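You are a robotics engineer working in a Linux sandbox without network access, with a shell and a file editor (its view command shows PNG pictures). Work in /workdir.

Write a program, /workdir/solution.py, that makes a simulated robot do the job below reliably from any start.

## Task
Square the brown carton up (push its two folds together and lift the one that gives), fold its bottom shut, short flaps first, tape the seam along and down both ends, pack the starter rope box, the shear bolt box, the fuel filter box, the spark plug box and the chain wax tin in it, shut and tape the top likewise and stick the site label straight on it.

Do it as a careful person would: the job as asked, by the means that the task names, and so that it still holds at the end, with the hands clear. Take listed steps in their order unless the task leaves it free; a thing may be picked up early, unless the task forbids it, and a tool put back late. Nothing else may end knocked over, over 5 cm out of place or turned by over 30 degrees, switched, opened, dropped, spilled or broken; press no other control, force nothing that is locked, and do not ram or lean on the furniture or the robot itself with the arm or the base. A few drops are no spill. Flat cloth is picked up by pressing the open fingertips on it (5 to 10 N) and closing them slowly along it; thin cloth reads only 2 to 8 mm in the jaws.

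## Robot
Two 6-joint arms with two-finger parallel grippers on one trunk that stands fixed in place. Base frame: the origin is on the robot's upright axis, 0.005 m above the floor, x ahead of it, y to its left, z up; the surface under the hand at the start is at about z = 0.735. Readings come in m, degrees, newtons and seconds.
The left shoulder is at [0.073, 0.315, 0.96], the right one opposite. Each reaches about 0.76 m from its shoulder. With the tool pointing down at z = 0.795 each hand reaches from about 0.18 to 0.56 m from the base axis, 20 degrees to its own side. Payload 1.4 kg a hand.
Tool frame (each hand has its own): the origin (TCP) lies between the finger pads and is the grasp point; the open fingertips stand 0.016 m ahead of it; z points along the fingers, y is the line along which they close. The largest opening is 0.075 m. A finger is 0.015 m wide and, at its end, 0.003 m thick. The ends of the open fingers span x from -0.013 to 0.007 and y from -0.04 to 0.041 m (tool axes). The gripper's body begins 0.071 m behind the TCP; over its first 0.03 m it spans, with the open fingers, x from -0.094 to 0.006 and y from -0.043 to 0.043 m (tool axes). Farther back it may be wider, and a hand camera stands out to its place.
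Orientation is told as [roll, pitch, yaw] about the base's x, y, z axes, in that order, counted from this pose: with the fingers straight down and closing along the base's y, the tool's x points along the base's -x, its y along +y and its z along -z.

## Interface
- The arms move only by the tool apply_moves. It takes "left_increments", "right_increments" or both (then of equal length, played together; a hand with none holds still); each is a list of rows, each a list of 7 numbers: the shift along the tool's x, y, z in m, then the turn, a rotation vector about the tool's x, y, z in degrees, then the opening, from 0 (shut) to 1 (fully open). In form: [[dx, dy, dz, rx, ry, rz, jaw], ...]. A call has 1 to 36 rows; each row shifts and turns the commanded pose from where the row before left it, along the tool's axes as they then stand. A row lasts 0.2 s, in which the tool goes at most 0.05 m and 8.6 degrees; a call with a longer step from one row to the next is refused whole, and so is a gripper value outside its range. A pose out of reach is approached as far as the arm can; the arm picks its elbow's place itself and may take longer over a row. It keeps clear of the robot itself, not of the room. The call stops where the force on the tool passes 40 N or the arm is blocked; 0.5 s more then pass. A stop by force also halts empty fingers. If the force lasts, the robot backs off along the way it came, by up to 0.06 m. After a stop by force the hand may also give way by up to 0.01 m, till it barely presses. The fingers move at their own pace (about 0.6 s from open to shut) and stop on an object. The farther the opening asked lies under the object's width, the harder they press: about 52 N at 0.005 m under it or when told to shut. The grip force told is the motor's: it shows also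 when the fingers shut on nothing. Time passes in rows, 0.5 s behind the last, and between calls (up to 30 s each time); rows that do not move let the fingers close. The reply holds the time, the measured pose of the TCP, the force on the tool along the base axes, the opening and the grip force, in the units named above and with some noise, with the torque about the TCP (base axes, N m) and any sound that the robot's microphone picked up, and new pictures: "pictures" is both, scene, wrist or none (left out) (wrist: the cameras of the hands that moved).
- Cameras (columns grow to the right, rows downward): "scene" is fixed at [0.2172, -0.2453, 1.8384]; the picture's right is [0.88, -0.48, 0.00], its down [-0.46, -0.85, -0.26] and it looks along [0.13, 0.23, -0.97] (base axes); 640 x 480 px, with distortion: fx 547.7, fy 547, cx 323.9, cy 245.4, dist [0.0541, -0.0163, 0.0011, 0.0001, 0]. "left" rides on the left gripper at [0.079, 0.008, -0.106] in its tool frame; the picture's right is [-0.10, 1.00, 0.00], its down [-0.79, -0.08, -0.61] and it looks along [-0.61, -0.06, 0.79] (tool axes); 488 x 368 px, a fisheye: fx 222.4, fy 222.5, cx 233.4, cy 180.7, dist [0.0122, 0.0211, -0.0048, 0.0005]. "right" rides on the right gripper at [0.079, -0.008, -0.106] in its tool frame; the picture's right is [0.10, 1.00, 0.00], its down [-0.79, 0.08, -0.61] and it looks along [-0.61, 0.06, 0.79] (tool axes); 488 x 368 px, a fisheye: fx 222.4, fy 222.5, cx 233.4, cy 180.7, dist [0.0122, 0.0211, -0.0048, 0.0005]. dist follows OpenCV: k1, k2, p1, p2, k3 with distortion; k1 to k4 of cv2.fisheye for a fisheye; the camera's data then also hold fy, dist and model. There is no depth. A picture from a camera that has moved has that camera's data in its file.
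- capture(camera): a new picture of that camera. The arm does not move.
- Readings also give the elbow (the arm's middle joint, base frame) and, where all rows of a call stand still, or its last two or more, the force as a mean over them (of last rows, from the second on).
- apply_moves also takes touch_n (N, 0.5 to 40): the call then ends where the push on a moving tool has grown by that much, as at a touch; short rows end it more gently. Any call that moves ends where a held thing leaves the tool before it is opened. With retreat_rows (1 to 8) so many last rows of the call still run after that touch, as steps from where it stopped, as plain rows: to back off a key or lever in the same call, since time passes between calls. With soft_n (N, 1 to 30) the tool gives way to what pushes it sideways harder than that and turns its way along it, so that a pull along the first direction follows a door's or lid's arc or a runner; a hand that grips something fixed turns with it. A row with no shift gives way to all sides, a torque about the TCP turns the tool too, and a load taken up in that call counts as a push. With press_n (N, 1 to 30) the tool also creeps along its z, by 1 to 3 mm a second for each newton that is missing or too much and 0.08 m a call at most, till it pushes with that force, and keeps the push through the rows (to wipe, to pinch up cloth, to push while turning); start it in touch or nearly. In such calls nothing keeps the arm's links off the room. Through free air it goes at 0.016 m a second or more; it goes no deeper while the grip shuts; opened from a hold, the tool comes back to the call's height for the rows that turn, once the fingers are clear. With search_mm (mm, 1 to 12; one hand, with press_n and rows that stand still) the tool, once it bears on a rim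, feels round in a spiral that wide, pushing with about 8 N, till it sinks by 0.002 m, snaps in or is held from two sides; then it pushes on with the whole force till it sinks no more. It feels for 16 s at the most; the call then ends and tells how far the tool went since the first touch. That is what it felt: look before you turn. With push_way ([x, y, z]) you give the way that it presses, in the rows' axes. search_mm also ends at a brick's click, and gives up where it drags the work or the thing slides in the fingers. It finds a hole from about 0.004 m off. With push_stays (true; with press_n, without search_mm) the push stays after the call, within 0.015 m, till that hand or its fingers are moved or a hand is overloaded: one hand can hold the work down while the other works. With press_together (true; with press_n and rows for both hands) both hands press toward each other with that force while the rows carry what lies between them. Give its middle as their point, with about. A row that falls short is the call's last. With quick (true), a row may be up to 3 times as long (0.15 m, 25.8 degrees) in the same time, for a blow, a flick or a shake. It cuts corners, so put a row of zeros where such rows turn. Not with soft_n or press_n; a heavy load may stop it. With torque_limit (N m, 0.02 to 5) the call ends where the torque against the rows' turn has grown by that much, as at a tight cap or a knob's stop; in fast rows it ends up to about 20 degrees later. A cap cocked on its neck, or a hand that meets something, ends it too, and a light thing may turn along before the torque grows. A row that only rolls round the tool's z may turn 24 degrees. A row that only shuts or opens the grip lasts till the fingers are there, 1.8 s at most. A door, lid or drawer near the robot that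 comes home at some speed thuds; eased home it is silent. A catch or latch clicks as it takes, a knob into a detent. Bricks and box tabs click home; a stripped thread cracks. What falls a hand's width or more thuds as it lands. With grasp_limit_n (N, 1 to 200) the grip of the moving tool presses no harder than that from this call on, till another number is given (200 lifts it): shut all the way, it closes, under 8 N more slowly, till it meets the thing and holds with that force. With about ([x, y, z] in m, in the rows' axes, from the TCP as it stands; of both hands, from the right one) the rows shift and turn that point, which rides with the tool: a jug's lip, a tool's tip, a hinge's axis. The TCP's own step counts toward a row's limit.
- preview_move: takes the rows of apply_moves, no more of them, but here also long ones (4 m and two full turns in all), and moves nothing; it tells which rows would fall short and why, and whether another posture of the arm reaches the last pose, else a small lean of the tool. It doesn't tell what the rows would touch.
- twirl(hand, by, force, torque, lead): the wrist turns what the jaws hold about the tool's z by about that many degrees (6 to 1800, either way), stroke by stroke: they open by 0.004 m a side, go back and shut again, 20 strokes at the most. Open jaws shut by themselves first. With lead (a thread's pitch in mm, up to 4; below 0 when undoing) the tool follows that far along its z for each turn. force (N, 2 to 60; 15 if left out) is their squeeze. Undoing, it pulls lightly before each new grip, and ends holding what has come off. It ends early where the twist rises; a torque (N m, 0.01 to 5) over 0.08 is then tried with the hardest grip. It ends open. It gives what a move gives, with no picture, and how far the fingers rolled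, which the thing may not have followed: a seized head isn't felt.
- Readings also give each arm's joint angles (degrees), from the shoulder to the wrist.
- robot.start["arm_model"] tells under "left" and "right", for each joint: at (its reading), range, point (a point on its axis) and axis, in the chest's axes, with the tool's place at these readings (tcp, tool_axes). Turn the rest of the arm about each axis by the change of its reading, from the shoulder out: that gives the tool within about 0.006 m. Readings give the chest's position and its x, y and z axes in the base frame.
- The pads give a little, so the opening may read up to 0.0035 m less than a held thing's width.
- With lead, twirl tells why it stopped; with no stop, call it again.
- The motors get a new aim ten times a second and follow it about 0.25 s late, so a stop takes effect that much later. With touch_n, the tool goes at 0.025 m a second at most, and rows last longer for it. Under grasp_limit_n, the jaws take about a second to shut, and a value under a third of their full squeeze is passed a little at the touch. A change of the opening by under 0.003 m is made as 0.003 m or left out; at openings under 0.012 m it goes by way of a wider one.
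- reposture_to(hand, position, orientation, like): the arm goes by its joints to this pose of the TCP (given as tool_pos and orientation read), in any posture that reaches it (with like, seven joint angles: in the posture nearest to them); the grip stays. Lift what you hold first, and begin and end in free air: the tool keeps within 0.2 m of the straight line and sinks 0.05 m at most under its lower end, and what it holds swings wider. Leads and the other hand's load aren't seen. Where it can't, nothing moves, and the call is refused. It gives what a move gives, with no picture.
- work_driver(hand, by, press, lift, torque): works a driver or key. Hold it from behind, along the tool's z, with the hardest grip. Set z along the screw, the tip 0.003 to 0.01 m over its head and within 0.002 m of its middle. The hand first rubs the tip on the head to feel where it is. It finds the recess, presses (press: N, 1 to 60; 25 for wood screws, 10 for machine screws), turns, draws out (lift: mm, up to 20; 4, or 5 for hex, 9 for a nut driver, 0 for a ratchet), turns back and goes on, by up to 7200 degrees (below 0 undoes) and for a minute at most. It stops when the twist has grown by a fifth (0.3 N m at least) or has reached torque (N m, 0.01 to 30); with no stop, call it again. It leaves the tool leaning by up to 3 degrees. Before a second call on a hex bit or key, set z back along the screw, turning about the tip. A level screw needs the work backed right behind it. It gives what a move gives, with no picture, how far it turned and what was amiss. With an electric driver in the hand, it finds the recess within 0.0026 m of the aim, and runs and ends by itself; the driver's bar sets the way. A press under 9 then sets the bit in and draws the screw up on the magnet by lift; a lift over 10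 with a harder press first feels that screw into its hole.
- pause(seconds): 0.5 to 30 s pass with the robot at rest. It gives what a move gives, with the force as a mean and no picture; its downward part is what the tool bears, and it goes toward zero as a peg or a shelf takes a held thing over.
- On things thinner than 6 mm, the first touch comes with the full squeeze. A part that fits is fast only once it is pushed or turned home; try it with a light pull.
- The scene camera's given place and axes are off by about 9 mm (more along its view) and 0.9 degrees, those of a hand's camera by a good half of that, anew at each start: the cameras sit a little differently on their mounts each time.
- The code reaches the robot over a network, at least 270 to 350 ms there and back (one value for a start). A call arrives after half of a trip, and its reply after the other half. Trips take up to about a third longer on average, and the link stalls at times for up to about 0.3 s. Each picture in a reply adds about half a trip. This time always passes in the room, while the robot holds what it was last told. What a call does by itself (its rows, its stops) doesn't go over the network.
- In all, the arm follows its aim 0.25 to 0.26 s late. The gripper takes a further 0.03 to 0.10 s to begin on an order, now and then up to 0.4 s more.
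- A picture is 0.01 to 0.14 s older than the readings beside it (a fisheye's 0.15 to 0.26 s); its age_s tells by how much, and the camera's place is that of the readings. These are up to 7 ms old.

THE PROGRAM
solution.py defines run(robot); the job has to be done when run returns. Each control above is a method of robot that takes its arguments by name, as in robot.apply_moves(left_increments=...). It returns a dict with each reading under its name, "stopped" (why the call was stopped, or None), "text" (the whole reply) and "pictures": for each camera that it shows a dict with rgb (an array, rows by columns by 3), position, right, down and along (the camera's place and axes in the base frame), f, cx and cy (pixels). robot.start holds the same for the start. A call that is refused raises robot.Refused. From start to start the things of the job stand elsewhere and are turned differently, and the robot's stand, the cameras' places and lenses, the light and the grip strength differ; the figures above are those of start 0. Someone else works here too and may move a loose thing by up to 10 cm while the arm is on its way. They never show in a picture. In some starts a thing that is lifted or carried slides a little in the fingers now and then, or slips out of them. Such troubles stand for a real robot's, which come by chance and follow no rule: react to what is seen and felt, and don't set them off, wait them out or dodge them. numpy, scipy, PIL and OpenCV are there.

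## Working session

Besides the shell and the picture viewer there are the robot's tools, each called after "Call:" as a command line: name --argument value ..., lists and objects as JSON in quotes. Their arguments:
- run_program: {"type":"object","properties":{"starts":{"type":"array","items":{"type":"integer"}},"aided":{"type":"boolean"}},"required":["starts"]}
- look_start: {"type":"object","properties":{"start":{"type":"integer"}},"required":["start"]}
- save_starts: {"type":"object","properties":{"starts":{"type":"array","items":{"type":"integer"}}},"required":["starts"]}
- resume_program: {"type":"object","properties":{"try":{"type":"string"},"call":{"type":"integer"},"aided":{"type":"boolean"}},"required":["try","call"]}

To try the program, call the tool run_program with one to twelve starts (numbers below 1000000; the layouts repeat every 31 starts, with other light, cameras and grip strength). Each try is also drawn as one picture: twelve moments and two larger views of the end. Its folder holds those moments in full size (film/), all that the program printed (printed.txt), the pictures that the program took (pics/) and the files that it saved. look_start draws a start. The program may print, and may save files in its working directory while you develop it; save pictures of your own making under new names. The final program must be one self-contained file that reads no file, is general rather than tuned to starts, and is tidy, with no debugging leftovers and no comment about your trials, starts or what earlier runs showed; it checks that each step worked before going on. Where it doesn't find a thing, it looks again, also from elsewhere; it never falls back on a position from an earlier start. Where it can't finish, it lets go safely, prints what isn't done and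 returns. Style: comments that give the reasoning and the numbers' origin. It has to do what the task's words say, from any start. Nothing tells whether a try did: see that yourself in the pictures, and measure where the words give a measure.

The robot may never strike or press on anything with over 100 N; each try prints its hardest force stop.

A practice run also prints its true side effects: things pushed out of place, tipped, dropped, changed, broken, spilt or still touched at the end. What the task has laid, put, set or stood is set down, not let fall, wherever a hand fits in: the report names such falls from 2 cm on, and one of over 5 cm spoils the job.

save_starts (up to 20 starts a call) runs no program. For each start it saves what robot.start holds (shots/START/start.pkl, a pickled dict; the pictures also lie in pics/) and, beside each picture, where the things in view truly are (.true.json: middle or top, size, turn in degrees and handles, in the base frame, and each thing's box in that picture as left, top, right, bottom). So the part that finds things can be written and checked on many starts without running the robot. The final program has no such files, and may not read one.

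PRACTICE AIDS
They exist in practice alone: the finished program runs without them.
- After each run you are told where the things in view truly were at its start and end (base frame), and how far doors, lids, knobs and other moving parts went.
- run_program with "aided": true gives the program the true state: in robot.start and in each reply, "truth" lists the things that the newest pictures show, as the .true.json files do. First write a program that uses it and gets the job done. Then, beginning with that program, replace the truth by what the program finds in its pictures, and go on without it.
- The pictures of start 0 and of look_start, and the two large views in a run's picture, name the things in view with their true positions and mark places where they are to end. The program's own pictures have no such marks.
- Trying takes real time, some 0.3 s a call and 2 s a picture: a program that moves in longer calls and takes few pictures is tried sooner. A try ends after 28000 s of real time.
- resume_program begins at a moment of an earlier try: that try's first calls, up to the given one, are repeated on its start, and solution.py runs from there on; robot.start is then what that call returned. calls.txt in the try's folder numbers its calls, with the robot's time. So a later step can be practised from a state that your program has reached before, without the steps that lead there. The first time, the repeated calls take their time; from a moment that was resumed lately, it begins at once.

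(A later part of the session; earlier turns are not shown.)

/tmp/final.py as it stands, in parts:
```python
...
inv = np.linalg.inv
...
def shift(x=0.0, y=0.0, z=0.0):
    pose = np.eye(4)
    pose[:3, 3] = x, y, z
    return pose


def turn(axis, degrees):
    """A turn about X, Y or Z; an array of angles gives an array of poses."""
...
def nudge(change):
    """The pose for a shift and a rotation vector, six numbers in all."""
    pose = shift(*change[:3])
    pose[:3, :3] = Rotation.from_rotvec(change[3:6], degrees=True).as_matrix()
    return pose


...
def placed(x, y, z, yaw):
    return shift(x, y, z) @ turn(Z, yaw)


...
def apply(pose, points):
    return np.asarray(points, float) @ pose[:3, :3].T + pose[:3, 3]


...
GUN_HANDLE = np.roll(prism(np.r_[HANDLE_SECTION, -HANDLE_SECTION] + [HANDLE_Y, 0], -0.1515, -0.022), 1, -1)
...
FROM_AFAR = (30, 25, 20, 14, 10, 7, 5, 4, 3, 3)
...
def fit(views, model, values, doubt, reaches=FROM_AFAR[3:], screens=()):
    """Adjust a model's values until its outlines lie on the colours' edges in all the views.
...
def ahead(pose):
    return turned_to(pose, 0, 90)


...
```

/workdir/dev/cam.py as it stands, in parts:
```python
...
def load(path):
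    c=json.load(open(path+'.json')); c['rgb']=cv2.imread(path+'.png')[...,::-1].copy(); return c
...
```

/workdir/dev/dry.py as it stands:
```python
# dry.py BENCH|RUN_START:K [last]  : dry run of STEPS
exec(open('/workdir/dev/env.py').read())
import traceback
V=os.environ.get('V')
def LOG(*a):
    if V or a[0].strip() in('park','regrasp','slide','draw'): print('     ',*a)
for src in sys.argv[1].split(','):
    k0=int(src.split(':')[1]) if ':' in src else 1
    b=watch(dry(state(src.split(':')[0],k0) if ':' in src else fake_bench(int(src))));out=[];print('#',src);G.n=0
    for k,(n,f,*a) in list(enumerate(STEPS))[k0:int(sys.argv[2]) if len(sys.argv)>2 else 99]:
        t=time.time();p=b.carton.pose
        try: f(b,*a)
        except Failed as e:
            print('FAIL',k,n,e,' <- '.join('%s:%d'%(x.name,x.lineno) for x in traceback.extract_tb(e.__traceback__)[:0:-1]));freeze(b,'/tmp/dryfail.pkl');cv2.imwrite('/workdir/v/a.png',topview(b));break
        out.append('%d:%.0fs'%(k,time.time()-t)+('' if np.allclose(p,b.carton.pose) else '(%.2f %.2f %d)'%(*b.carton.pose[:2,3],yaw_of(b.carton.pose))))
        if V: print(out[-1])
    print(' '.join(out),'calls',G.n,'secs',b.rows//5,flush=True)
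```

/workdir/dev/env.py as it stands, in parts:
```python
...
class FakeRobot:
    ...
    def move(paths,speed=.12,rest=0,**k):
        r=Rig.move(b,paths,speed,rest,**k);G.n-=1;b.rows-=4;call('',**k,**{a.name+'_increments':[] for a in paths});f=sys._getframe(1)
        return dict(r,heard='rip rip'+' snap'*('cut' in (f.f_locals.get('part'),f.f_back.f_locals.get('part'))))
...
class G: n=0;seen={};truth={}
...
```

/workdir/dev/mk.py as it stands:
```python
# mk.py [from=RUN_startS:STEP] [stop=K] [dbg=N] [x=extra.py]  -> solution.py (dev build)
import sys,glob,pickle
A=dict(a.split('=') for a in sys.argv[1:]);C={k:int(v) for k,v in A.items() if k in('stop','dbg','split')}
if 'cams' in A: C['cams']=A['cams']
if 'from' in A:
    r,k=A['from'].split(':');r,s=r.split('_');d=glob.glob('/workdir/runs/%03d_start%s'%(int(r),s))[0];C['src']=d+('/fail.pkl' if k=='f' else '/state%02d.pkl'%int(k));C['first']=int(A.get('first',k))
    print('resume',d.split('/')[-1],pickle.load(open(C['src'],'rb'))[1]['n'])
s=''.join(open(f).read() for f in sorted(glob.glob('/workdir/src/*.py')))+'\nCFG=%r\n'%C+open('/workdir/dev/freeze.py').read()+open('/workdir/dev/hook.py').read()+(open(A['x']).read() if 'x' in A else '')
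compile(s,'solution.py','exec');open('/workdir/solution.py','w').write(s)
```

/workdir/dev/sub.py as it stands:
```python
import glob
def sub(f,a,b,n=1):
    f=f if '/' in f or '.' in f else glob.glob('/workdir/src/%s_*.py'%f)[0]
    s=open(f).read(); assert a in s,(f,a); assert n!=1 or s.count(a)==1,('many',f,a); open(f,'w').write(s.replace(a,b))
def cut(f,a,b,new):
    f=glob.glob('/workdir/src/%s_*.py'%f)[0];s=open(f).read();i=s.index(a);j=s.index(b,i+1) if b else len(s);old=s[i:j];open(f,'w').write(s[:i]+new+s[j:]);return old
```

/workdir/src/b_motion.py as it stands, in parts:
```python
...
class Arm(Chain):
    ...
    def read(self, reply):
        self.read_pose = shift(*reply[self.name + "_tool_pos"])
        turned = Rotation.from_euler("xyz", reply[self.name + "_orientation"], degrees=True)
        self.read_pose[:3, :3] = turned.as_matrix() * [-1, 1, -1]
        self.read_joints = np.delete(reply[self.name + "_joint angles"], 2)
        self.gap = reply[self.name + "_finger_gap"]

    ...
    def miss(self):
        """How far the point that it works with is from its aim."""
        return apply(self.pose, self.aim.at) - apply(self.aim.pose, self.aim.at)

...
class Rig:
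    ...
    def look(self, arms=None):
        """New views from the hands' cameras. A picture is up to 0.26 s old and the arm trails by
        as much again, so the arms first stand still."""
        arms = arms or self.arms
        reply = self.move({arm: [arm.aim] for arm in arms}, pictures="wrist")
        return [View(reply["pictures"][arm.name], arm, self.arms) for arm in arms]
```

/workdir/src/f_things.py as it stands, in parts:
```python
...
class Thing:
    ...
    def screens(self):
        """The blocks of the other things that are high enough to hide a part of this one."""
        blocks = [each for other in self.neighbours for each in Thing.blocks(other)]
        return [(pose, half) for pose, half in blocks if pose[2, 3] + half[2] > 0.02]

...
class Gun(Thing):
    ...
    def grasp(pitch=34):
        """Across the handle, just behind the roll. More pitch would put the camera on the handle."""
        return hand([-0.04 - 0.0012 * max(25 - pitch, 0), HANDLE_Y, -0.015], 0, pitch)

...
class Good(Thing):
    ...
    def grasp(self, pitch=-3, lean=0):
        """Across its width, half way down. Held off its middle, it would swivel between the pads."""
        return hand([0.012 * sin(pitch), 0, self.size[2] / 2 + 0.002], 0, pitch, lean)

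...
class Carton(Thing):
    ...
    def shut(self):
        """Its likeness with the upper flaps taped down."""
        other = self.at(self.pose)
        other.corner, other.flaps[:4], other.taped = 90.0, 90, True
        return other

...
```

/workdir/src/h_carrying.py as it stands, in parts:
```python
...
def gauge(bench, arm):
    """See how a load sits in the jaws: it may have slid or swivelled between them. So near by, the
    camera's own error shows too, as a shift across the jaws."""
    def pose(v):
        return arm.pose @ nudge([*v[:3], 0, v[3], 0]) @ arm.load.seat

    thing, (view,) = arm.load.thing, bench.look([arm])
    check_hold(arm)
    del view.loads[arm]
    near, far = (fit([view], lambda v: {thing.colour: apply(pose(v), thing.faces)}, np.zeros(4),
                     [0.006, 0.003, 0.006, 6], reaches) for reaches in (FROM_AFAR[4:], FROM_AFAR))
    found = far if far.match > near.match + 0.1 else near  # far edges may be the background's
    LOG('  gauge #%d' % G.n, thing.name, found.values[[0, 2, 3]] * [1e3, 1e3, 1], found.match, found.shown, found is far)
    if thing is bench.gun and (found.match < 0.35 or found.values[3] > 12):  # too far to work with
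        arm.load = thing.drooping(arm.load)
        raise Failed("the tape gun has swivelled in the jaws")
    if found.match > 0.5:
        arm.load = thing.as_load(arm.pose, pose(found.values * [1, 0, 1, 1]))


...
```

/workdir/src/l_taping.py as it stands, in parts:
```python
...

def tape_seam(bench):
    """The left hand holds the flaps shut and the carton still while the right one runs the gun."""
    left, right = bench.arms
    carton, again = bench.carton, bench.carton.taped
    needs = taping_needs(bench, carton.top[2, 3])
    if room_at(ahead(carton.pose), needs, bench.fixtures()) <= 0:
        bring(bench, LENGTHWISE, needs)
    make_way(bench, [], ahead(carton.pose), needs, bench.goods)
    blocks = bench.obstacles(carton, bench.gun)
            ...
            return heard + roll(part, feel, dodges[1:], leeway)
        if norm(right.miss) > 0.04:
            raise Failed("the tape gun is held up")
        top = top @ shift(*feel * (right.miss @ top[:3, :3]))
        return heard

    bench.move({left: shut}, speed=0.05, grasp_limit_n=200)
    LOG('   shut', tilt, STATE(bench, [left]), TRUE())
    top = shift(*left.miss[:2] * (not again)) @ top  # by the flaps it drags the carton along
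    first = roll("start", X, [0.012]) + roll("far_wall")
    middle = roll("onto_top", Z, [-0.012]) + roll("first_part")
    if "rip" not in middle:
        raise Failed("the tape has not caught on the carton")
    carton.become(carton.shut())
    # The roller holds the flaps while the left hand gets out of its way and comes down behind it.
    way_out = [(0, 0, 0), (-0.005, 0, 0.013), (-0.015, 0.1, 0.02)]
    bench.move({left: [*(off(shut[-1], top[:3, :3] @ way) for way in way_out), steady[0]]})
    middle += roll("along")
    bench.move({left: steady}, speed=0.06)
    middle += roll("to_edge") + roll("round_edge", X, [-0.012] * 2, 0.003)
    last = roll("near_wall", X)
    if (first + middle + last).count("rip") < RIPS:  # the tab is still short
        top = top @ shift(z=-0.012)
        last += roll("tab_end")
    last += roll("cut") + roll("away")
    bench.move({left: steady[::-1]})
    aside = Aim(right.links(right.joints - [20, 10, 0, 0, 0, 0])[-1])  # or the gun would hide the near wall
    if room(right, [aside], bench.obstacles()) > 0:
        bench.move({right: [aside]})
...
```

```bash
cd /workdir && cp -r src /tmp/src_bak28 && python3 - <<'E'
exec(open('/workdir/dev/sub.py').read())
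sub('h','''        return arm.pose @ nudge([*v[:3], 0, v[3], 0]) @ arm.load.seat
''','''        return arm.pose @ turn(Y, v[3]) @ arm.load.seat @ shift(*v[:3])
''')
sub('h','''    near, far = (fit([view], lambda v: {thing.colour: apply(pose(v), thing.faces)}, np.zeros(4),
                     [0.006, 0.003, 0.006, 6], reaches) for reaches in (FROM_AFAR[4:], FROM_AFAR))
''','''    # Of the gun only the handle shows well. A swivel raises its end just as a deeper grasp would,
    # so the depth is taken from the grasp.
    colour, faces, play = ("handle", GUN_HANDLE, 0.0015) if thing is bench.gun else (thing.colour, thing.faces, 0.006)
    near, far = (fit([view], lambda v: {colour: apply(pose(v), faces)}, np.zeros(4),
                     [0.006, 0.003, play, 6], reaches) for reaches in (FROM_AFAR[4:], FROM_AFAR))
''')
sub('l','''def tape_seam(bench):''','''def lined_up(bench, top):
    """Where the shut carton's top has got to, as the camera beside the gun sees it. The left hand
    and the tape both drag it, and the roller has to keep within a centimetre of the seam."""
    def model(v):
        return {"card": apply(shift(z=-top[2, 3]) @ top @ placed(v[0], v[1], 0, v[2]), faces)}

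    faces = apply(inv(ahead(bench.carton.pose)) @ bench.carton.pose, bench.carton.shut().faces)
    found = fit(bench.look([bench.right]), model, np.zeros(3), [0.01, 0.01, 4], FROM_AFAR[2:], bench.carton.screens())
    LOG('  lined up #%d' % G.n, found.values * [1e3, 1e3, 1], found.match, found.shown)
    return top @ placed(*found.values[:2], 0, found.values[2]) if found.match > 0.6 else top


def tape_seam(bench):''')
sub('l','''    top = shift(*left.miss[:2] * (not again)) @ top  # by the flaps it drags the carton along
''','''    top = lined_up(bench, top)
''')
sub('l','''    bench.move({left: steady}, speed=0.06)
''','''    bench.move({left: steady}, speed=0.06)
    top = lined_up(bench, top)
''')
E
grep -n "nudge" src/*.py | wc -l; python3 dev/dry.py 20 | tail -3; python3 dev/mk.py stop=6 dbg=0
```

```text
9
        slide [-0.    -0.025 -0.   ]
        park fuel filter box
        slide [-0. -0. -0.]Traceback (most recent call last):
  File "/workdir/dev/dry.py", line 12, in <module>
    try: f(b,*a)
         ~^^^^^^
  File "/workdir/src/l_taping.py", line 173, in tape_seam
    top = lined_up(bench, top)
  File "/workdir/src/l_taping.py", line 130, in lined_up
    LOG('  lined up #%d' % G.n, found.values * [1e3, 1e3, 1], found.match, found.shown)
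                                ~~~~~~~~~~~~~^~~~~~~~~~~~~~~
ValueError: operands could not be broadcast together with shapes (4,) (3,) 
```

Call:
run_program --starts '[218,197,223,132,110,172,148,68,203,212,195,201]' --aided true

```text
start 218: the program ran to its end; ended at 476 s after 139 calls; force stops 0; side effects: sp gun is still touched; picture: runs/185_start218/film.png
truly, at the start (base frame, m): starter rope box middle [0.394, 0.244, 0.757], turned -130.0 degrees; brown carton inside top [0.464, 0.071, 0.823], turned -92.0 degrees; shear bolt box middle [0.343, 0.379, 0.76], turned 73.0 degrees; fuel filter box middle [0.689, 0.197, 0.764], turned -79.0 degrees; spark plug box middle [0.552, 0.461, 0.758], turned 71.0 degrees; chain wax tin middle [0.535, -0.483, 0.762], turned -80.0 degrees; site label middle [0.581, 0.305, 0.82], turned -88.0 degrees; brown carton left bottom flap middle [0.424, 0.107, 0.753], turned to 0.0 degrees (shut 90.0, open 0.0); brown carton front bottom flap middle [0.42, 0.072, 0.746], turned to 0.0 degrees (shut 90.0, open 0.0); brown carton left wall middle [0.509, 0.105, 0.753], turned to 2.0 degrees (shut 90.0, open 0.0); label feeder middle [0.607, 0.306, 0.782], turned -88.0 degrees; brown carton left top flap middle [0.594, 0.103, 0.753], turned to 0.0 degrees (shut 90.0, open 0.0); brown carton back bottom flap middle [0.416, -0.077, 0.755], turned to 0.0 degrees (shut 90.0, open 0.0); brown carton front top flap middle [0.597, 0.068, 0.746], turned to 0.0 degrees (shut 90.0, open 0.0); brown carton right bottom flap middle [0.418, -0.113, 0.749], turned to -0.0 degrees (shut 90.0, open 0.0); brown carton back wall middle [0.504, -0.08, 0.755], turned to 178.0 degrees (shut 90.0, open 0.0)
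truly, at the end (base frame, m): brown carton middle [0.505, -0.07, 0.871], turned 179.0 degrees; starter rope box middle [0.445, 0.421, 0.757], turned -162.0 degrees; brown carton inside top [0.504, -0.147, 0.916], turned 179.0 degrees; shear bolt box middle [0.343, 0.379, 0.76], turned 73.0 degrees; fuel filter box middle [0.689, 0.197, 0.764], turned -79.0 degrees; spark plug box middle [0.552, 0.461, 0.758], turned 71.0 degrees; chain wax tin middle [0.535, -0.483, 0.762], turned -80.0 degrees; site label middle [0.581, 0.305, 0.82], turned -88.0 degrees; red tape gun middle [0.326, -0.229, 1.128], turned -19.0 degrees; brown carton right bottom flap middle [0.433, -0.144, 0.914], turned to 95.5 degrees (shut 90.0, open 0.0); brown carton right wall middle [0.395, -0.146, 0.871], turned to 92.4 degrees (shut 90.0, open 0.0); brown carton front bottom flap middle [0.504, -0.108, 0.921], turned to 90.4 degrees (shut 90.0, open 0.0); brown carton back bottom flap middle [0.51, -0.185, 0.921], turned to 90.4 degrees (shut 90.0, open 0.0); brown carton right top flap middle [0.395, -0.145, 0.786], turned to -0.0 degrees (shut 90.0, open 0.0); brown carton front top flap middle [0.505, -0.071, 0.782], turned to 1.9 degrees (shut 90.0, open 0.0); brown carton left bottom flap middle [0.581, -0.149, 0.914], turned to 96.2 degrees (shut 90.0, open 0.0)
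truly, parts that move: brown carton left bottom flap turns from 90 (shut) to 0 (open) degrees: 0 at the start, 0 to 161.6 on the way, 96.2 at the end; brown carton front bottom flap turns from 90 (shut) to 0 (open) degrees: 0 at the start, -1.5 to 90.5 on the way, 90.4 at the end; brown carton left wall turns from 90 (shut) to 0 (open) degrees: 2 at the start, 2 to 135 on the way, 92.4 at the end; brown carton left top flap turns from 90 (shut) to 0 (open) degrees: 0 at the start, 0 to 0 on the way, 0 at the end; brown carton back bottom flap turns from 90 (shut) to 0 (open) degrees: 0 at the start, -6.1 to 90.5 on the way, 90.4 at the end; brown carton front top flap turns from 90 (shut) to 0 (open) degrees: 0 at the start, 0 to 2.2 on the way, 1.9 at the end; brown carton right bottom flap turns from 90 (shut) to 0 (open) degrees: -0 at the start, -0 to 160.4 on the way, 95.5 at the end; brown carton back wall turns from 90 (shut) to 0 (open) degrees: 178 at the start, 45 to 178 on the way, 87.6 at the end

start 197: the program ran to its end; ended at 464 s after 146 calls; force stops 0; side effects: sp gun is still touched; picture: runs/185_start197/film.png
truly, at the start (base frame, m): brown carton middle [0.377, 0.217, 0.749], turned -79.0 degrees; starter rope box middle [0.419, 0.606, 0.759], turned 15.0 degrees; brown carton inside top [0.333, 0.209, 0.826], turned -79.0 degrees; shear bolt box middle [0.243, 0.533, 0.762], turned -125.0 degrees; fuel filter box middle [0.424, 0.437, 0.766], turned -138.0 degrees; spark plug box middle [0.307, 0.438, 0.76], turned -81.0 degrees; chain wax tin middle [0.606, -0.359, 0.765], turned 6.0 degrees; site label middle [0.561, 0.429, 0.823], turned -74.0 degrees; brown carton back bottom flap middle [0.318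, 0.053, 0.758], turned to 0.0 degrees (shut 90.0, open 0.0); brown carton right bottom flap middle [0.329, 0.019, 0.752], turned to -0.0 degrees (shut 90.0, open 0.0); brown carton back wall middle [0.405, 0.07, 0.758], turned to 178.0 degrees (shut 90.0, open 0.0); brown carton right wall middle [0.412, 0.036, 0.752], turned to 2.0 degrees (shut 90.0, open 0.0); brown carton front bottom flap middle [0.29, 0.2, 0.749], turned to 0.0 degrees (shut 90.0, open 0.0); brown carton left bottom flap middle [0.287, 0.236, 0.756], turned to 0.0 degrees (shut 90.0, open 0.0); brown carton back top flap middle [0.493, 0.087, 0.758], turned to 0.0 degrees (shut 90.0, open 0.0); brown carton right top flap middle [0.495, 0.052, 0.752], turned to -0.0 degrees (shut 90.0, open 0.0)
truly, at the end (base frame, m): brown carton middle [0.374, 0.077, 0.874], turned -157.0 degrees; starter rope box middle [0.419, 0.606, 0.759], turned 15.0 degrees; brown carton inside top [0.404, 0.006, 0.918], turned -157.0 degrees; shear bolt box middle [0.243, 0.533, 0.762], turned -125.0 degrees; fuel filter box middle [0.309, 0.638, 0.766], turned -126.0 degrees; spark plug box middle [0.351, 0.509, 0.76], turned -179.0 degrees; chain wax tin middle [0.606, -0.359, 0.765], turned 6.0 degrees; site label middle [0.561, 0.429, 0.823], turned -74.0 degrees; red tape gun middle [0.271, -0.14, 1.151], turned 4.0 degrees; brown carton right bottom flap middle [0.337, -0.022, 0.916], turned to 97.3 degrees (shut 90.0, open 0.0); brown carton front bottom flap middle [0.389, 0.041, 0.924], turned to 90.7 degrees (shut 90.0, open 0.0); brown carton right wall middle [0.303, -0.038, 0.874], turned to 91.0 degrees (shut 90.0, open 0.0); brown carton back bottom flap middle [0.422, -0.029, 0.924], turned to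 90.5 degrees (shut 90.0, open 0.0); brown carton right top flap middle [0.303, -0.037, 0.789], turned to -0.0 degrees (shut 90.0, open 0.0); brown carton back wall middle [0.437, -0.064, 0.874], turned to 89.0 degrees (shut 90.0, open 0.0); brown carton front top flap middle [0.374, 0.076, 0.785], turned to 0.8 degrees (shut 90.0, open 0.0)
truly, parts that move: brown carton back bottom flap turns from 90 (shut) to 0 (open) degrees: 0 at the start, -4.6 to 90.6 on the way, 90.5 at the end; brown carton right bottom flap turns from 90 (shut) to 0 (open) degrees: -0 at the start, -0.5 to 163.8 on the way, 97.3 at the end; brown carton back wall turns from 90 (shut) to 0 (open) degrees: 178 at the start, 45 to 178 on the way, 89 at the end; brown carton right wall turns from 90 (shut) to 0 (open) degrees: 2 at the start, 2 to 135 on the way, 91 at the end; brown carton front bottom flap turns from 90 (shut) to 0 (open) degrees: 0 at the start, -1.5 to 90.7 on the way, 90.7 at the end; brown carton left bottom flap turns from 90 (shut) to 0 (open) degrees: 0 at the start, 0 to 158.6 on the way, 94.8 at the end; brown carton back top flap turns from 90 (shut) to 0 (open) degrees: 0 at the start, 0 to 1.4 on the way, 0.6 at the end; brown carton right top flap turns from 90 (shut) to 0 (open) degrees: -0 at the start, -0 to -0 on the way, -0 at the end
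Once more, since a move ended early (stopped in row 5 (left hand): the held thing left the tool; the commanded pose is now the measured one).

start 223: the program ran to its end; ended at 487 s after 138 calls; force stops 0; side effects: sp gun is still touched; picture: runs/185_start223/film.png
truly, at the start (base frame, m): brown carton middle [0.339, -0.128, 0.737], turned -89.0 degrees; starter rope box middle [0.447, 0.28, 0.748], turned 78.0 degrees; brown carton inside top [0.294, -0.128, 0.814], turned -89.0 degrees; shear bolt box middle [0.419, 0.166, 0.751], turned -9.0 degrees; fuel filter box middle [0.389, 0.079, 0.755], turned -55.0 degrees; spark plug box middle [0.301, 0.1, 0.749], turned -90.0 degrees; chain wax tin middle [0.166, -0.647, 0.753], turned -74.0 degrees; site label middle [0.542, -0.002, 0.811], turned -105.0 degrees; brown carton back wall middle [0.341, -0.277, 0.746], turned to 178.0 degrees (shut 90.0, open 0.0); brown carton back bottom flap middle [0.252, -0.278, 0.746], turned to 0.0 degrees (shut 90.0, open 0.0); brown carton back top flap middle [0.429, -0.276, 0.746], turned to 0.0 degrees (shut 90.0, open 0.0); brown carton front bottom flap middle [0.25, -0.129, 0.737], turned to 0.0 degrees (shut 90.0, open 0.0); brown carton left wall middle [0.339, -0.092, 0.744], turned to 2.0 degrees (shut 90.0, open 0.0); brown carton left bottom flap middle [0.254, -0.093, 0.744], turned to 0.0 degrees (shut 90.0, open 0.0); brown carton front top flap middle [0.428, -0.127, 0.737], turned to 0.0 degrees (shut 90.0, open 0.0); brown carton left top flap middle [0.423, -0.092, 0.744], turned to 0.0 degrees (shut 90.0, open 0.0)
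truly, at the end (base frame, m): brown carton middle [0.443, -0.097, 0.862], turned 170.0 degrees; starter rope box middle [0.447, 0.28, 0.748], turned 78.0 degrees; brown carton inside top [0.43, -0.173, 0.907], turned 170.0 degrees; shear bolt box middle [0.419, 0.166, 0.751], turned -9.0 degrees; fuel filter box middle [0.453, 0.376, 0.755], turned -13.0 degrees; spark plug box middle [0.301, 0.1, 0.749], turned -90.0 degrees; chain wax tin middle [0.166, -0.647, 0.753], turned -74.0 degrees; site label middle [0.542, -0.002, 0.811], turned -105.0 degrees; red tape gun middle [0.265, -0.215, 1.128], turned -26.0 degrees; brown carton right bottom flap middle [0.36, -0.159, 0.905], turned to 96.4 degrees (shut 90.0, open 0.0); brown carton right wall middle [0.323, -0.154, 0.862], turned to 92.2 degrees (shut 90.0, open 0.0); brown carton front bottom flap middle [0.437, -0.135, 0.912], turned to 90.5 degrees (shut 90.0, open 0.0); brown carton back bottom flap middle [0.429, -0.212, 0.912], turned to 90.4 degrees (shut 90.0, open 0.0); brown carton right top flap middle [0.323, -0.154, 0.777], turned to 0.0 degrees (shut 90.0, open 0.0); brown carton front top flap middle [0.443, -0.099, 0.773], turned to 1.9 degrees (shut 90.0, open 0.0); brown carton back wall middle [0.422, -0.25, 0.862], turned to 87.8 degrees (shut 90.0, open 0.0)
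truly, parts that move: brown carton back wall turns from 90 (shut) to 0 (open) degrees: 178 at the start, 45 to 178 on the way, 87.8 at the end; brown carton back bottom flap turns from 90 (shut) to 0 (open) degrees: 0 at the start, -2.1 to 90.5 on the way, 90.4 at the end; brown carton back top flap turns from 90 (shut) to 0 (open) degrees: 0 at the start, 0 to 1.1 on the way, 1.1 at the end; brown carton front bottom flap turns from 90 (shut) to 0 (open) degrees: 0 at the start, -3.9 to 90.5 on the way, 90.5 at the end; brown carton left wall turns from 90 (shut) to 0 (open) degrees: 2 at the start, 2 to 135 on the way, 92.2 at the end; brown carton left bottom flap turns from 90 (shut) to 0 (open) degrees: 0 at the start, 0 to 157.7 on the way, 93.8 at the end; brown carton front top flap turns from 90 (shut) to 0 (open) degrees: 0 at the start, 0 to 3.2 on the way, 1.9 at the end; brown carton left top flap turns from 90 (shut) to 0 (open) degrees: 0 at the start, -0.1 to 0 on the way, -0.1 at the end
Once more, since the fuel filter box is not where the hands expect it.
Once more, since there is no room to tip the carton.

start 132: the program ran to its end; ended at 468 s after 134 calls; force stops 0; side effects: sp gun is still touched; picture: runs/185_start132/film.png
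truly, at the start (base frame, m): brown carton middle [0.477, -0.003, 0.736], turned -114.0 degrees; starter rope box middle [0.444, 0.215, 0.746], turned 88.0 degrees; brown carton inside top [0.436, 0.014, 0.813], turned -114.0 degrees; shear bolt box middle [0.32, 0.206, 0.749], turned 39.0 degrees; fuel filter box middle [0.397, 0.314, 0.753], turned -21.0 degrees; spark plug box middle [0.322, 0.073, 0.747], turned -94.0 degrees; chain wax tin middle [0.414, -0.569, 0.752], turned -140.0 degrees; site label middle [0.584, 0.201, 0.809], turned -77.0 degrees; brown carton back bottom flap middle [0.335, -0.105, 0.745], turned to 0.0 degrees (shut 90.0, open 0.0); brown carton right bottom flap middle [0.325, -0.139, 0.739], turned to -0.0 degrees (shut 90.0, open 0.0); brown carton back wall middle [0.417, -0.141, 0.745], turned to 178.0 degrees (shut 90.0, open 0.0); brown carton front bottom flap middle [0.395, 0.032, 0.736], turned to 0.0 degrees (shut 90.0, open 0.0); brown carton back top flap middle [0.498, -0.176, 0.745], turned to 0.0 degrees (shut 90.0, open 0.0); brown carton left bottom flap middle [0.413, 0.063, 0.742], turned to 0.0 degrees (shut 90.0, open 0.0); brown carton left wall middle [0.491, 0.029, 0.742], turned to 2.0 degrees (shut 90.0, open 0.0); red tape gun middle [0.392, -0.367, 0.763], turned -5.0 degrees
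truly, at the end (base frame, m): brown carton middle [0.422, -0.045, 0.861], turned 178.0 degrees; starter rope box middle [0.444, 0.215, 0.746], turned 88.0 degrees; brown carton inside top [0.419, -0.122, 0.905], turned 178.0 degrees; shear bolt box middle [0.32, 0.206, 0.749], turned 39.0 degrees; fuel filter box middle [0.397, 0.314, 0.753], turned -21.0 degrees; spark plug box middle [0.322, 0.073, 0.747], turned -94.0 degrees; chain wax tin middle [0.414, -0.569, 0.752], turned -140.0 degrees; site label middle [0.584, 0.201, 0.809], turned -77.0 degrees; red tape gun middle [0.261, -0.189, 1.127], turned -20.0 degrees; brown carton right bottom flap middle [0.346, -0.119, 0.904], turned to 95.5 degrees (shut 90.0, open 0.0); brown carton right wall middle [0.308, -0.118, 0.861], turned to 90.5 degrees (shut 90.0, open 0.0); brown carton front bottom flap middle [0.42, -0.084, 0.911], turned to 90.6 degrees (shut 90.0, open 0.0); brown carton back bottom flap middle [0.419, -0.161, 0.911], turned to 90.6 degrees (shut 90.0, open 0.0); brown carton right top flap middle [0.308, -0.118, 0.776], turned to -0.0 degrees (shut 90.0, open 0.0); brown carton back wall middle [0.417, -0.199, 0.861], turned to 89.5 degrees (shut 90.0, open 0.0); brown carton left bottom flap middle [0.493, -0.125, 0.904], turned to 95.1 degrees (shut 90.0, open 0.0)
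truly, parts that move: brown carton back bottom flap turns from 90 (shut) to 0 (open) degrees: 0 at the start, -6.1 to 90.6 on the way, 90.6 at the end; brown carton right bottom flap turns from 90 (shut) to 0 (open) degrees: -0 at the start, -0 to 158.9 on the way, 95.5 at the end; brown carton back wall turns from 90 (shut) to 0 (open) degrees: 178 at the start, 45 to 178 on the way, 89.5 at the end; brown carton front bottom flap turns from 90 (shut) to 0 (open) degrees: 0 at the start, -1.5 to 90.6 on the way, 90.6 at the end; brown carton back top flap turns from 90 (shut) to 0 (open) degrees: 0 at the start, 0 to 0.8 on the way, 0.8 at the end; brown carton left bottom flap turns from 90 (shut) to 0 (open) degrees: 0 at the start, 0 to 157.1 on the way, 95.1 at the end; brown carton left wall turns from 90 (shut) to 0 (open) degrees: 2 at the start, 2 to 135 on the way, 90.5 at the end; brown carton right wall turns from 90 (shut) to 0 (open) degrees: 2 at the start, 2 to 135 on the way, 90.5 at the end

start 110: the program ran to its end; ended at 476 s after 139 calls; force stops 0; side effects: sp gun is still touched; picture: runs/185_start110/film.png
truly, at the start (base frame, m): brown carton middle [0.386, 0.044, 0.735], turned -58.0 degrees; starter rope box middle [0.351, 0.402, 0.745], turned 107.0 degrees; brown carton inside top [0.348, 0.02, 0.812], turned -58.0 degrees; shear bolt box middle [0.248, 0.402, 0.748], turned 173.0 degrees; fuel filter box middle [0.374, 0.268, 0.752], turned -139.0 degrees; spark plug box middle [0.559, 0.404, 0.746], turned 85.0 degrees; chain wax tin middle [0.591, -0.493, 0.751], turned -145.0 degrees; site label middle [0.516, 0.252, 0.808], turned -85.0 degrees; brown carton left top flap middle [0.439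, 0.119, 0.741], turned to 0.0 degrees (shut 90.0, open 0.0); brown carton left wall middle [0.367, 0.074, 0.741], turned to 2.0 degrees (shut 90.0, open 0.0); label feeder middle [0.541, 0.254, 0.771], turned -85.0 degrees; brown carton left bottom flap middle [0.295, 0.028, 0.741], turned to 0.0 degrees (shut 90.0, open 0.0); red tape gun middle [0.568, -0.312, 0.762], turned 24.0 degrees; brown carton front top flap middle [0.461, 0.092, 0.735], turned to 0.0 degrees (shut 90.0, open 0.0); brown carton front bottom flap middle [0.311, -0.003, 0.735], turned to 0.0 degrees (shut 90.0, open 0.0); brown carton right bottom flap middle [0.413, -0.157, 0.738], turned to -0.0 degrees (shut 90.0, open 0.0)
truly, at the end (base frame, m): brown carton middle [0.376, 0.027, 0.86], turned -163.0 degrees; starter rope box middle [0.351, 0.402, 0.745], turned 107.0 degrees; brown carton inside top [0.399, -0.047, 0.904], turned -163.0 degrees; shear bolt box middle [0.248, 0.402, 0.748], turned 173.0 degrees; fuel filter box middle [0.472, 0.406, 0.752], turned -131.0 degrees; spark plug box middle [0.559, 0.404, 0.746], turned 85.0 degrees; chain wax tin middle [0.591, -0.493, 0.751], turned -145.0 degrees; site label middle [0.516, 0.252, 0.808], turned -85.0 degrees; red tape gun middle [0.257, -0.169, 1.108], turned -4.0 degrees; brown carton right bottom flap middle [0.329, -0.068, 0.901], turned to 97.5 degrees (shut 90.0, open 0.0); brown carton front bottom flap middle [0.387, -0.01, 0.91], turned to 90.7 degrees (shut 90.0, open 0.0); brown carton right wall middle [0.293, -0.08, 0.86], turned to 90.4 degrees (shut 90.0, open 0.0); brown carton back bottom flap middle [0.411, -0.083, 0.91], turned to 90.8 degrees (shut 90.0, open 0.0); brown carton left bottom flap middle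 [0.47, -0.025, 0.901], turned to 98.3 degrees (shut 90.0, open 0.0); brown carton right top flap middle [0.292, -0.079, 0.775], turned to 0.0 degrees (shut 90.0, open 0.0); brown carton back wall middle [0.423, -0.12, 0.86], turned to 89.6 degrees (shut 90.0, open 0.0)
truly, parts that move: brown carton left top flap turns from 90 (shut) to 0 (open) degrees: 0 at the start, 0 to 1.3 on the way, 0.6 at the end; brown carton left wall turns from 90 (shut) to 0 (open) degrees: 2 at the start, 2 to 135 on the way, 90.4 at the end; brown carton left bottom flap turns from 90 (shut) to 0 (open) degrees: 0 at the start, 0 to 163.1 on the way, 98.3 at the end; brown carton front top flap turns from 90 (shut) to 0 (open) degrees: 0 at the start, 0 to 1.7 on the way, 1.2 at the end; brown carton front bottom flap turns from 90 (shut) to 0 (open) degrees: 0 at the start, -1.5 to 90.8 on the way, 90.7 at the end; brown carton right bottom flap turns from 90 (shut) to 0 (open) degrees: -0 at the start, -0.1 to 161.3 on the way, 97.5 at the end; brown carton back bottom flap turns from 90 (shut) to 0 (open) degrees: 0 at the start, -5.2 to 90.8 on the way, 90.8 at the end; brown carton back wall turns from 90 (shut) to 0 (open) degrees: 178 at the start, 45 to 178 on the way, 89.6 at the end

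start 172: the program ran to its end; ended at 477 s after 138 calls; force stops 0; side effects: sp gun is still touched; picture: runs/185_start172/film.png
truly, at the start (base frame, m): brown carton middle [0.386, 0.044, 0.74], turned -58.0 degrees; starter rope box middle [0.351, 0.402, 0.75], turned 107.0 degrees; brown carton inside top [0.348, 0.02, 0.816], turned -58.0 degrees; shear bolt box middle [0.248, 0.402, 0.753], turned 173.0 degrees; fuel filter box middle [0.374, 0.268, 0.757], turned -139.0 degrees; spark plug box middle [0.559, 0.404, 0.751], turned 85.0 degrees; chain wax tin middle [0.591, -0.493, 0.755], turned -145.0 degrees; site label middle [0.516, 0.252, 0.813], turned -85.0 degrees; brown carton left bottom flap middle [0.295, 0.028, 0.746], turned to 0.0 degrees (shut 90.0, open 0.0); brown carton front bottom flap middle [0.311, -0.003, 0.74], turned to 0.0 degrees (shut 90.0, open 0.0); brown carton left wall middle [0.367, 0.074, 0.746], turned to 2.0 degrees (shut 90.0, open 0.0); brown carton back bottom flap middle [0.391, -0.13, 0.749], turned to 0.0 degrees (shut 90.0, open 0.0); brown carton left top flap middle [0.439, 0.119, 0.746], turned to 0.0 degrees (shut 90.0, open 0.0); brown carton back wall middle [0.466, -0.082, 0.749], turned to 178.0 degrees (shut 90.0, open 0.0); label feeder middle [0.541, 0.254, 0.775], turned -85.0 degrees; brown carton front top flap middle [0.461, 0.092, 0.74], turned to 0.0 degrees (shut 90.0, open 0.0)
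truly, at the end (base frame, m): brown carton middle [0.38, 0.022, 0.864], turned -164.0 degrees; starter rope box middle [0.351, 0.402, 0.75], turned 107.0 degrees; brown carton inside top [0.401, -0.051, 0.909], turned -164.0 degrees; shear bolt box middle [0.248, 0.402, 0.753], turned 173.0 degrees; fuel filter box middle [0.471, 0.405, 0.757], turned -130.0 degrees; spark plug box middle [0.559, 0.404, 0.751], turned 85.0 degrees; chain wax tin middle [0.591, -0.493, 0.755], turned -145.0 degrees; site label middle [0.516, 0.252, 0.813], turned -85.0 degrees; red tape gun middle [0.252, -0.169, 1.132], turned -6.0 degrees; brown carton right bottom flap middle [0.331, -0.071, 0.906], turned to 97.0 degrees (shut 90.0, open 0.0); brown carton right wall middle [0.295, -0.082, 0.864], turned to 90.9 degrees (shut 90.0, open 0.0); brown carton front bottom flap middle [0.391, -0.014, 0.915], turned to 90.7 degrees (shut 90.0, open 0.0); brown carton back bottom flap middle [0.414, -0.088, 0.915], turned to 90.6 degrees (shut 90.0, open 0.0); brown carton right top flap middle [0.295, -0.081, 0.779], turned to -0.0 degrees (shut 90.0, open 0.0); brown carton back wall middle [0.425, -0.125, 0.864], turned to 89.1 degrees (shut 90.0, open 0.0); brown carton left bottom flap middle [0.474, -0.032, 0.907], turned to 96.9 degrees (shut 90.0, open 0.0)
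truly, parts that move: brown carton left bottom flap turns from 90 (shut) to 0 (open) degrees: 0 at the start, 0 to 162.4 on the way, 96.9 at the end; brown carton front bottom flap turns from 90 (shut) to 0 (open) degrees: 0 at the start, -1.5 to 90.7 on the way, 90.7 at the end; brown carton left wall turns from 90 (shut) to 0 (open) degrees: 2 at the start, 2 to 135 on the way, 90.9 at the end; brown carton back bottom flap turns from 90 (shut) to 0 (open) degrees: 0 at the start, -4 to 90.7 on the way, 90.6 at the end; brown carton left top flap turns from 90 (shut) to 0 (open) degrees: 0 at the start, 0 to 1.3 on the way, 0.5 at the end; brown carton back wall turns from 90 (shut) to 0 (open) degrees: 178 at the start, 45 to 178 on the way, 89.1 at the end; brown carton front top flap turns from 90 (shut) to 0 (open) degrees: 0 at the start, 0 to 1.4 on the way, 1 at the end; brown carton right wall turns from 90 (shut) to 0 (open) degrees: 2 at the start, 2 to 135 on the way, 90.9 at the end

start 148: the program ran to its end; ended at 485 s after 149 calls; force stops 0; side effects: sp gun is still touched; picture: runs/185_start148/film.png
truly, at the start (base frame, m): starter rope box middle [0.526, 0.468, 0.754], turned 4.0 degrees; brown carton inside top [0.492, 0.072, 0.821], turned -80.0 degrees; shear bolt box middle [0.417, 0.456, 0.757], turned -79.0 degrees; fuel filter box middle [0.527, 0.23, 0.761], turned 7.0 degrees; spark plug box middle [0.387, 0.22, 0.755], turned -153.0 degrees; chain wax tin middle [0.555, -0.491, 0.76], turned 137.0 degrees; site label middle [0.601, 0.31, 0.817], turned -80.0 degrees; brown carton back bottom flap middle [0.474, -0.083, 0.753], turned to 0.0 degrees (shut 90.0, open 0.0); brown carton front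 bottom flap middle [0.448, 0.064, 0.744], turned to 0.0 degrees (shut 90.0, open 0.0); brown carton right bottom flap middle [0.484, -0.117, 0.746], turned to -0.0 degrees (shut 90.0, open 0.0); brown carton left bottom flap middle [0.446, 0.099, 0.75], turned to 0.0 degrees (shut 90.0, open 0.0); brown carton back wall middle [0.562, -0.068, 0.753], turned to 178.0 degrees (shut 90.0, open 0.0); brown carton right wall middle [0.568, -0.103, 0.746], turned to 2.0 degrees (shut 90.0, open 0.0); brown carton left wall middle [0.529, 0.114, 0.75], turned to 2.0 degrees (shut 90.0, open 0.0); brown carton back top flap middle [0.649, -0.052, 0.753], turned to 0.0 degrees (shut 90.0, open 0.0)
truly, at the end (base frame, m): brown carton middle [0.47, 0.023, 0.869], turned -173.0 degrees; starter rope box middle [0.526, 0.468, 0.754], turned 4.0 degrees; brown carton inside top [0.479, -0.054, 0.913], turned -173.0 degrees; shear bolt box middle [0.417, 0.456, 0.757], turned -79.0 degrees; fuel filter box middle [0.364, 0.344, 0.761], turned 8.0 degrees; spark plug box middle [0.422, 0.556, 0.755], turned 180.0 degrees; chain wax tin middle [0.555, -0.491, 0.76], turned 137.0 degrees; site label middle [0.601, 0.31, 0.817], turned -80.0 degrees; red tape gun middle [0.328, -0.163, 1.152], turned -11.0 degrees; brown carton right bottom flap middle [0.407, -0.061, 0.911], turned to 96.0 degrees (shut 90.0, open 0.0); brown carton right wall middle [0.37, -0.067, 0.869], turned to 91.1 degrees (shut 90.0, open 0.0); brown carton front bottom flap middle [0.475, -0.015, 0.919], turned to 90.6 degrees (shut 90.0, open 0.0); brown carton back bottom flap middle [0.487, -0.092, 0.919], turned to 90.6 degrees (shut 90.0, open 0.0); brown carton right top flap middle [0.37, -0.066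, 0.784], turned to -0.1 degrees (shut 90.0, open 0.0); brown carton back wall middle [0.491, -0.13, 0.869], turned to 88.9 degrees (shut 90.0, open 0.0); brown carton front top flap middle [0.47, 0.022, 0.78], turned to 0.9 degrees (shut 90.0, open 0.0)
truly, parts that move: brown carton back bottom flap turns from 90 (shut) to 0 (open) degrees: 0 at the start, -5.4 to 90.6 on the way, 90.6 at the end; brown carton front bottom flap turns from 90 (shut) to 0 (open) degrees: 0 at the start, -1.3 to 90.6 on the way, 90.6 at the end; brown carton right bottom flap turns from 90 (shut) to 0 (open) degrees: -0 at the start, -0.1 to 159.1 on the way, 96 at the end; brown carton left bottom flap turns from 90 (shut) to 0 (open) degrees: 0 at the start, -0.1 to 162.2 on the way, 96.6 at the end; brown carton back wall turns from 90 (shut) to 0 (open) degrees: 178 at the start, 45 to 178 on the way, 88.9 at the end; brown carton right wall turns from 90 (shut) to 0 (open) degrees: 2 at the start, 2 to 135 on the way, 91.1 at the end; brown carton left wall turns from 90 (shut) to 0 (open) degrees: 2 at the start, 2 to 135 on the way, 91.1 at the end; brown carton back top flap turns from 90 (shut) to 0 (open) degrees: 0 at the start, 0 to 0.9 on the way, 0.9 at the end
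Once more, since a move ended early (stopped in row 5 (left hand): the held thing left the tool; the commanded pose is now the measured one).

start 68: the program ran to its end; ended at 484 s after 134 calls; force stops 0; side effects: sp gun is still touched; picture: runs/185_start68/film.png
truly, at the start (base frame, m): brown carton middle [0.339, -0.128, 0.739], turned -89.0 degrees; starter rope box middle [0.447, 0.28, 0.749], turned 78.0 degrees; brown carton inside top [0.294, -0.128, 0.815], turned -89.0 degrees; shear bolt box middle [0.419, 0.166, 0.752], turned -9.0 degrees; fuel filter box middle [0.389, 0.079, 0.756], turned -55.0 degrees; spark plug box middle [0.301, 0.1, 0.75], turned -90.0 degrees; chain wax tin middle [0.166, -0.647, 0.754], turned -74.0 degrees; site label middle [0.542, -0.002, 0.812], turned -105.0 degrees; brown carton back wall middle [0.341, -0.277, 0.748], turned to 178.0 degrees (shut 90.0, open 0.0); brown carton back bottom flap middle [0.252, -0.278, 0.748], turned to 0.0 degrees (shut 90.0, open 0.0); brown carton back top flap middle [0.429, -0.276, 0.748], turned to 0.0 degrees (shut 90.0, open 0.0); brown carton front bottom flap middle [0.25, -0.129, 0.739], turned to 0.0 degrees (shut 90.0, open 0.0); brown carton left wall middle [0.339, -0.092, 0.745], turned to 2.0 degrees (shut 90.0, open 0.0); brown carton left bottom flap middle [0.254, -0.093, 0.745], turned to 0.0 degrees (shut 90.0, open 0.0); brown carton front top flap middle [0.428, -0.127, 0.739], turned to 0.0 degrees (shut 90.0, open 0.0); brown carton left top flap middle [0.423, -0.092, 0.745], turned to 0.0 degrees (shut 90.0, open 0.0)
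truly, at the end (base frame, m): brown carton middle [0.443, -0.096, 0.863], turned 173.0 degrees; starter rope box middle [0.447, 0.28, 0.749], turned 78.0 degrees; brown carton inside top [0.433, -0.172, 0.908], turned 173.0 degrees; shear bolt box middle [0.419, 0.166, 0.752], turned -9.0 degrees; fuel filter box middle [0.387, 0.366, 0.756], turned 47.0 degrees; spark plug box middle [0.301, 0.1, 0.75], turned -90.0 degrees; chain wax tin middle [0.166, -0.647, 0.754], turned -74.0 degrees; site label middle [0.542, -0.002, 0.812], turned -105.0 degrees; red tape gun middle [0.265, -0.218, 1.137], turned -25.0 degrees; brown carton right bottom flap middle [0.361, -0.162, 0.903], turned to 101.4 degrees (shut 90.0, open 0.0); brown carton right wall middle [0.323, -0.158, 0.863], turned to 91.0 degrees (shut 90.0, open 0.0); brown carton front bottom flap middle [0.438, -0.134, 0.913], turned to 90.8 degrees (shut 90.0, open 0.0); brown carton back bottom flap middle [0.431, -0.211, 0.914], turned to 90.6 degrees (shut 90.0, open 0.0); brown carton right top flap middle [0.323, -0.158, 0.778], turned to 0.0 degrees (shut 90.0, open 0.0); brown carton back wall middle [0.426, -0.249, 0.863], turned to 89.0 degrees (shut 90.0, open 0.0); brown carton front top flap middle [0.443, -0.097, 0.775], turned to 2.0 degrees (shut 90.0, open 0.0)
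truly, parts that move: brown carton back wall turns from 90 (shut) to 0 (open) degrees: 178 at the start, 45 to 178 on the way, 89 at the end; brown carton back bottom flap turns from 90 (shut) to 0 (open) degrees: 0 at the start, -2.8 to 90.6 on the way, 90.6 at the end; brown carton back top flap turns from 90 (shut) to 0 (open) degrees: 0 at the start, 0 to 1.5 on the way, 1.5 at the end; brown carton front bottom flap turns from 90 (shut) to 0 (open) degrees: 0 at the start, -1.5 to 90.9 on the way, 90.8 at the end; brown carton left wall turns from 90 (shut) to 0 (open) degrees: 2 at the start, 2 to 135 on the way, 91 at the end; brown carton left bottom flap turns from 90 (shut) to 0 (open) degrees: 0 at the start, 0 to 161.2 on the way, 96.5 at the end; brown carton front top flap turns from 90 (shut) to 0 (open) degrees: 0 at the start, 0 to 3.7 on the way, 2 at the end; brown carton left top flap turns from 90 (shut) to 0 (open) degrees: 0 at the start, -0.9 to 0 on the way, -0.9 at the end
Once more, since there is no room to tip the carton.

start 203: the program ran to its end; ended at 481 s after 143 calls; force stops 0; side effects: sp gun is still touched; picture: runs/185_start203/film.png
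truly, at the start (base frame, m): brown carton middle [0.386, 0.044, 0.732], turned -58.0 degrees; starter rope box middle [0.351, 0.402, 0.742], turned 107.0 degrees; brown carton inside top [0.348, 0.02, 0.809], turned -58.0 degrees; shear bolt box middle [0.248, 0.402, 0.745], turned 173.0 degrees; fuel filter box middle [0.374, 0.268, 0.749], turned -139.0 degrees; spark plug box middle [0.559, 0.404, 0.743], turned 85.0 degrees; chain wax tin middle [0.591, -0.493, 0.748], turned -145.0 degrees; site label middle [0.516, 0.252, 0.805], turned -85.0 degrees; brown carton back bottom flap middle [0.391, -0.13, 0.741], turned to 0.0 degrees (shut 90.0, open 0.0); brown carton front bottom flap middle [0.311, -0.003, 0.732], turned to 0.0 degrees (shut 90.0, open 0.0); brown carton left bottom flap middle [0.295, 0.028, 0.738], turned to 0.0 degrees (shut 90.0, open 0.0); brown carton right bottom flap middle [0.413, -0.157, 0.735], turned to -0.0 degrees (shut 90.0, open 0.0); brown carton back wall middle [0.466, -0.082, 0.741], turned to 178.0 degrees (shut 90.0, open 0.0); brown carton left wall middle [0.367, 0.074, 0.738], turned to 2.0 degrees (shut 90.0, open 0.0); brown carton right wall middle [0.485, -0.112, 0.735], turned to 2.0 degrees (shut 90.0, open 0.0); label feeder middle [0.541, 0.254, 0.768], turned -85.0 degrees
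truly, at the end (base frame, m): brown carton middle [0.376, 0.025, 0.857], turned -164.0 degrees; starter rope box middle [0.351, 0.402, 0.742], turned 107.0 degrees; brown carton inside top [0.397, -0.049, 0.901], turned -164.0 degrees; shear bolt box middle [0.248, 0.402, 0.745], turned 173.0 degrees; fuel filter box middle [0.47, 0.404, 0.749], turned -130.0 degrees; spark plug box middle [0.559, 0.404, 0.743], turned 85.0 degrees; chain wax tin middle [0.591, -0.493, 0.748], turned -145.0 degrees; site label middle [0.516, 0.252, 0.805], turned -85.0 degrees; red tape gun middle [0.259, -0.161, 1.125], turned -5.0 degrees; brown carton right bottom flap middle [0.328, -0.067, 0.901], turned to 94.1 degrees (shut 90.0, open 0.0); brown carton right wall middle [0.292, -0.079, 0.857], turned to 91.7 degrees (shut 90.0, open 0.0); brown carton front bottom flap middle [0.386, -0.012, 0.907], turned to 90.5 degrees (shut 90.0, open 0.0); brown carton back bottom flap middle [0.412, -0.085, 0.907], turned to 90.5 degrees (shut 90.0, open 0.0); brown carton right top flap middle [0.292, -0.079, 0.772], turned to -0.1 degrees (shut 90.0, open 0.0); brown carton back wall middle [0.423, -0.122, 0.857], turned to 88.3 degrees (shut 90.0, open 0.0); brown carton front top flap middle [0.376, 0.024, 0.768], turned to 0.9 degrees (shut 90.0, open 0.0)
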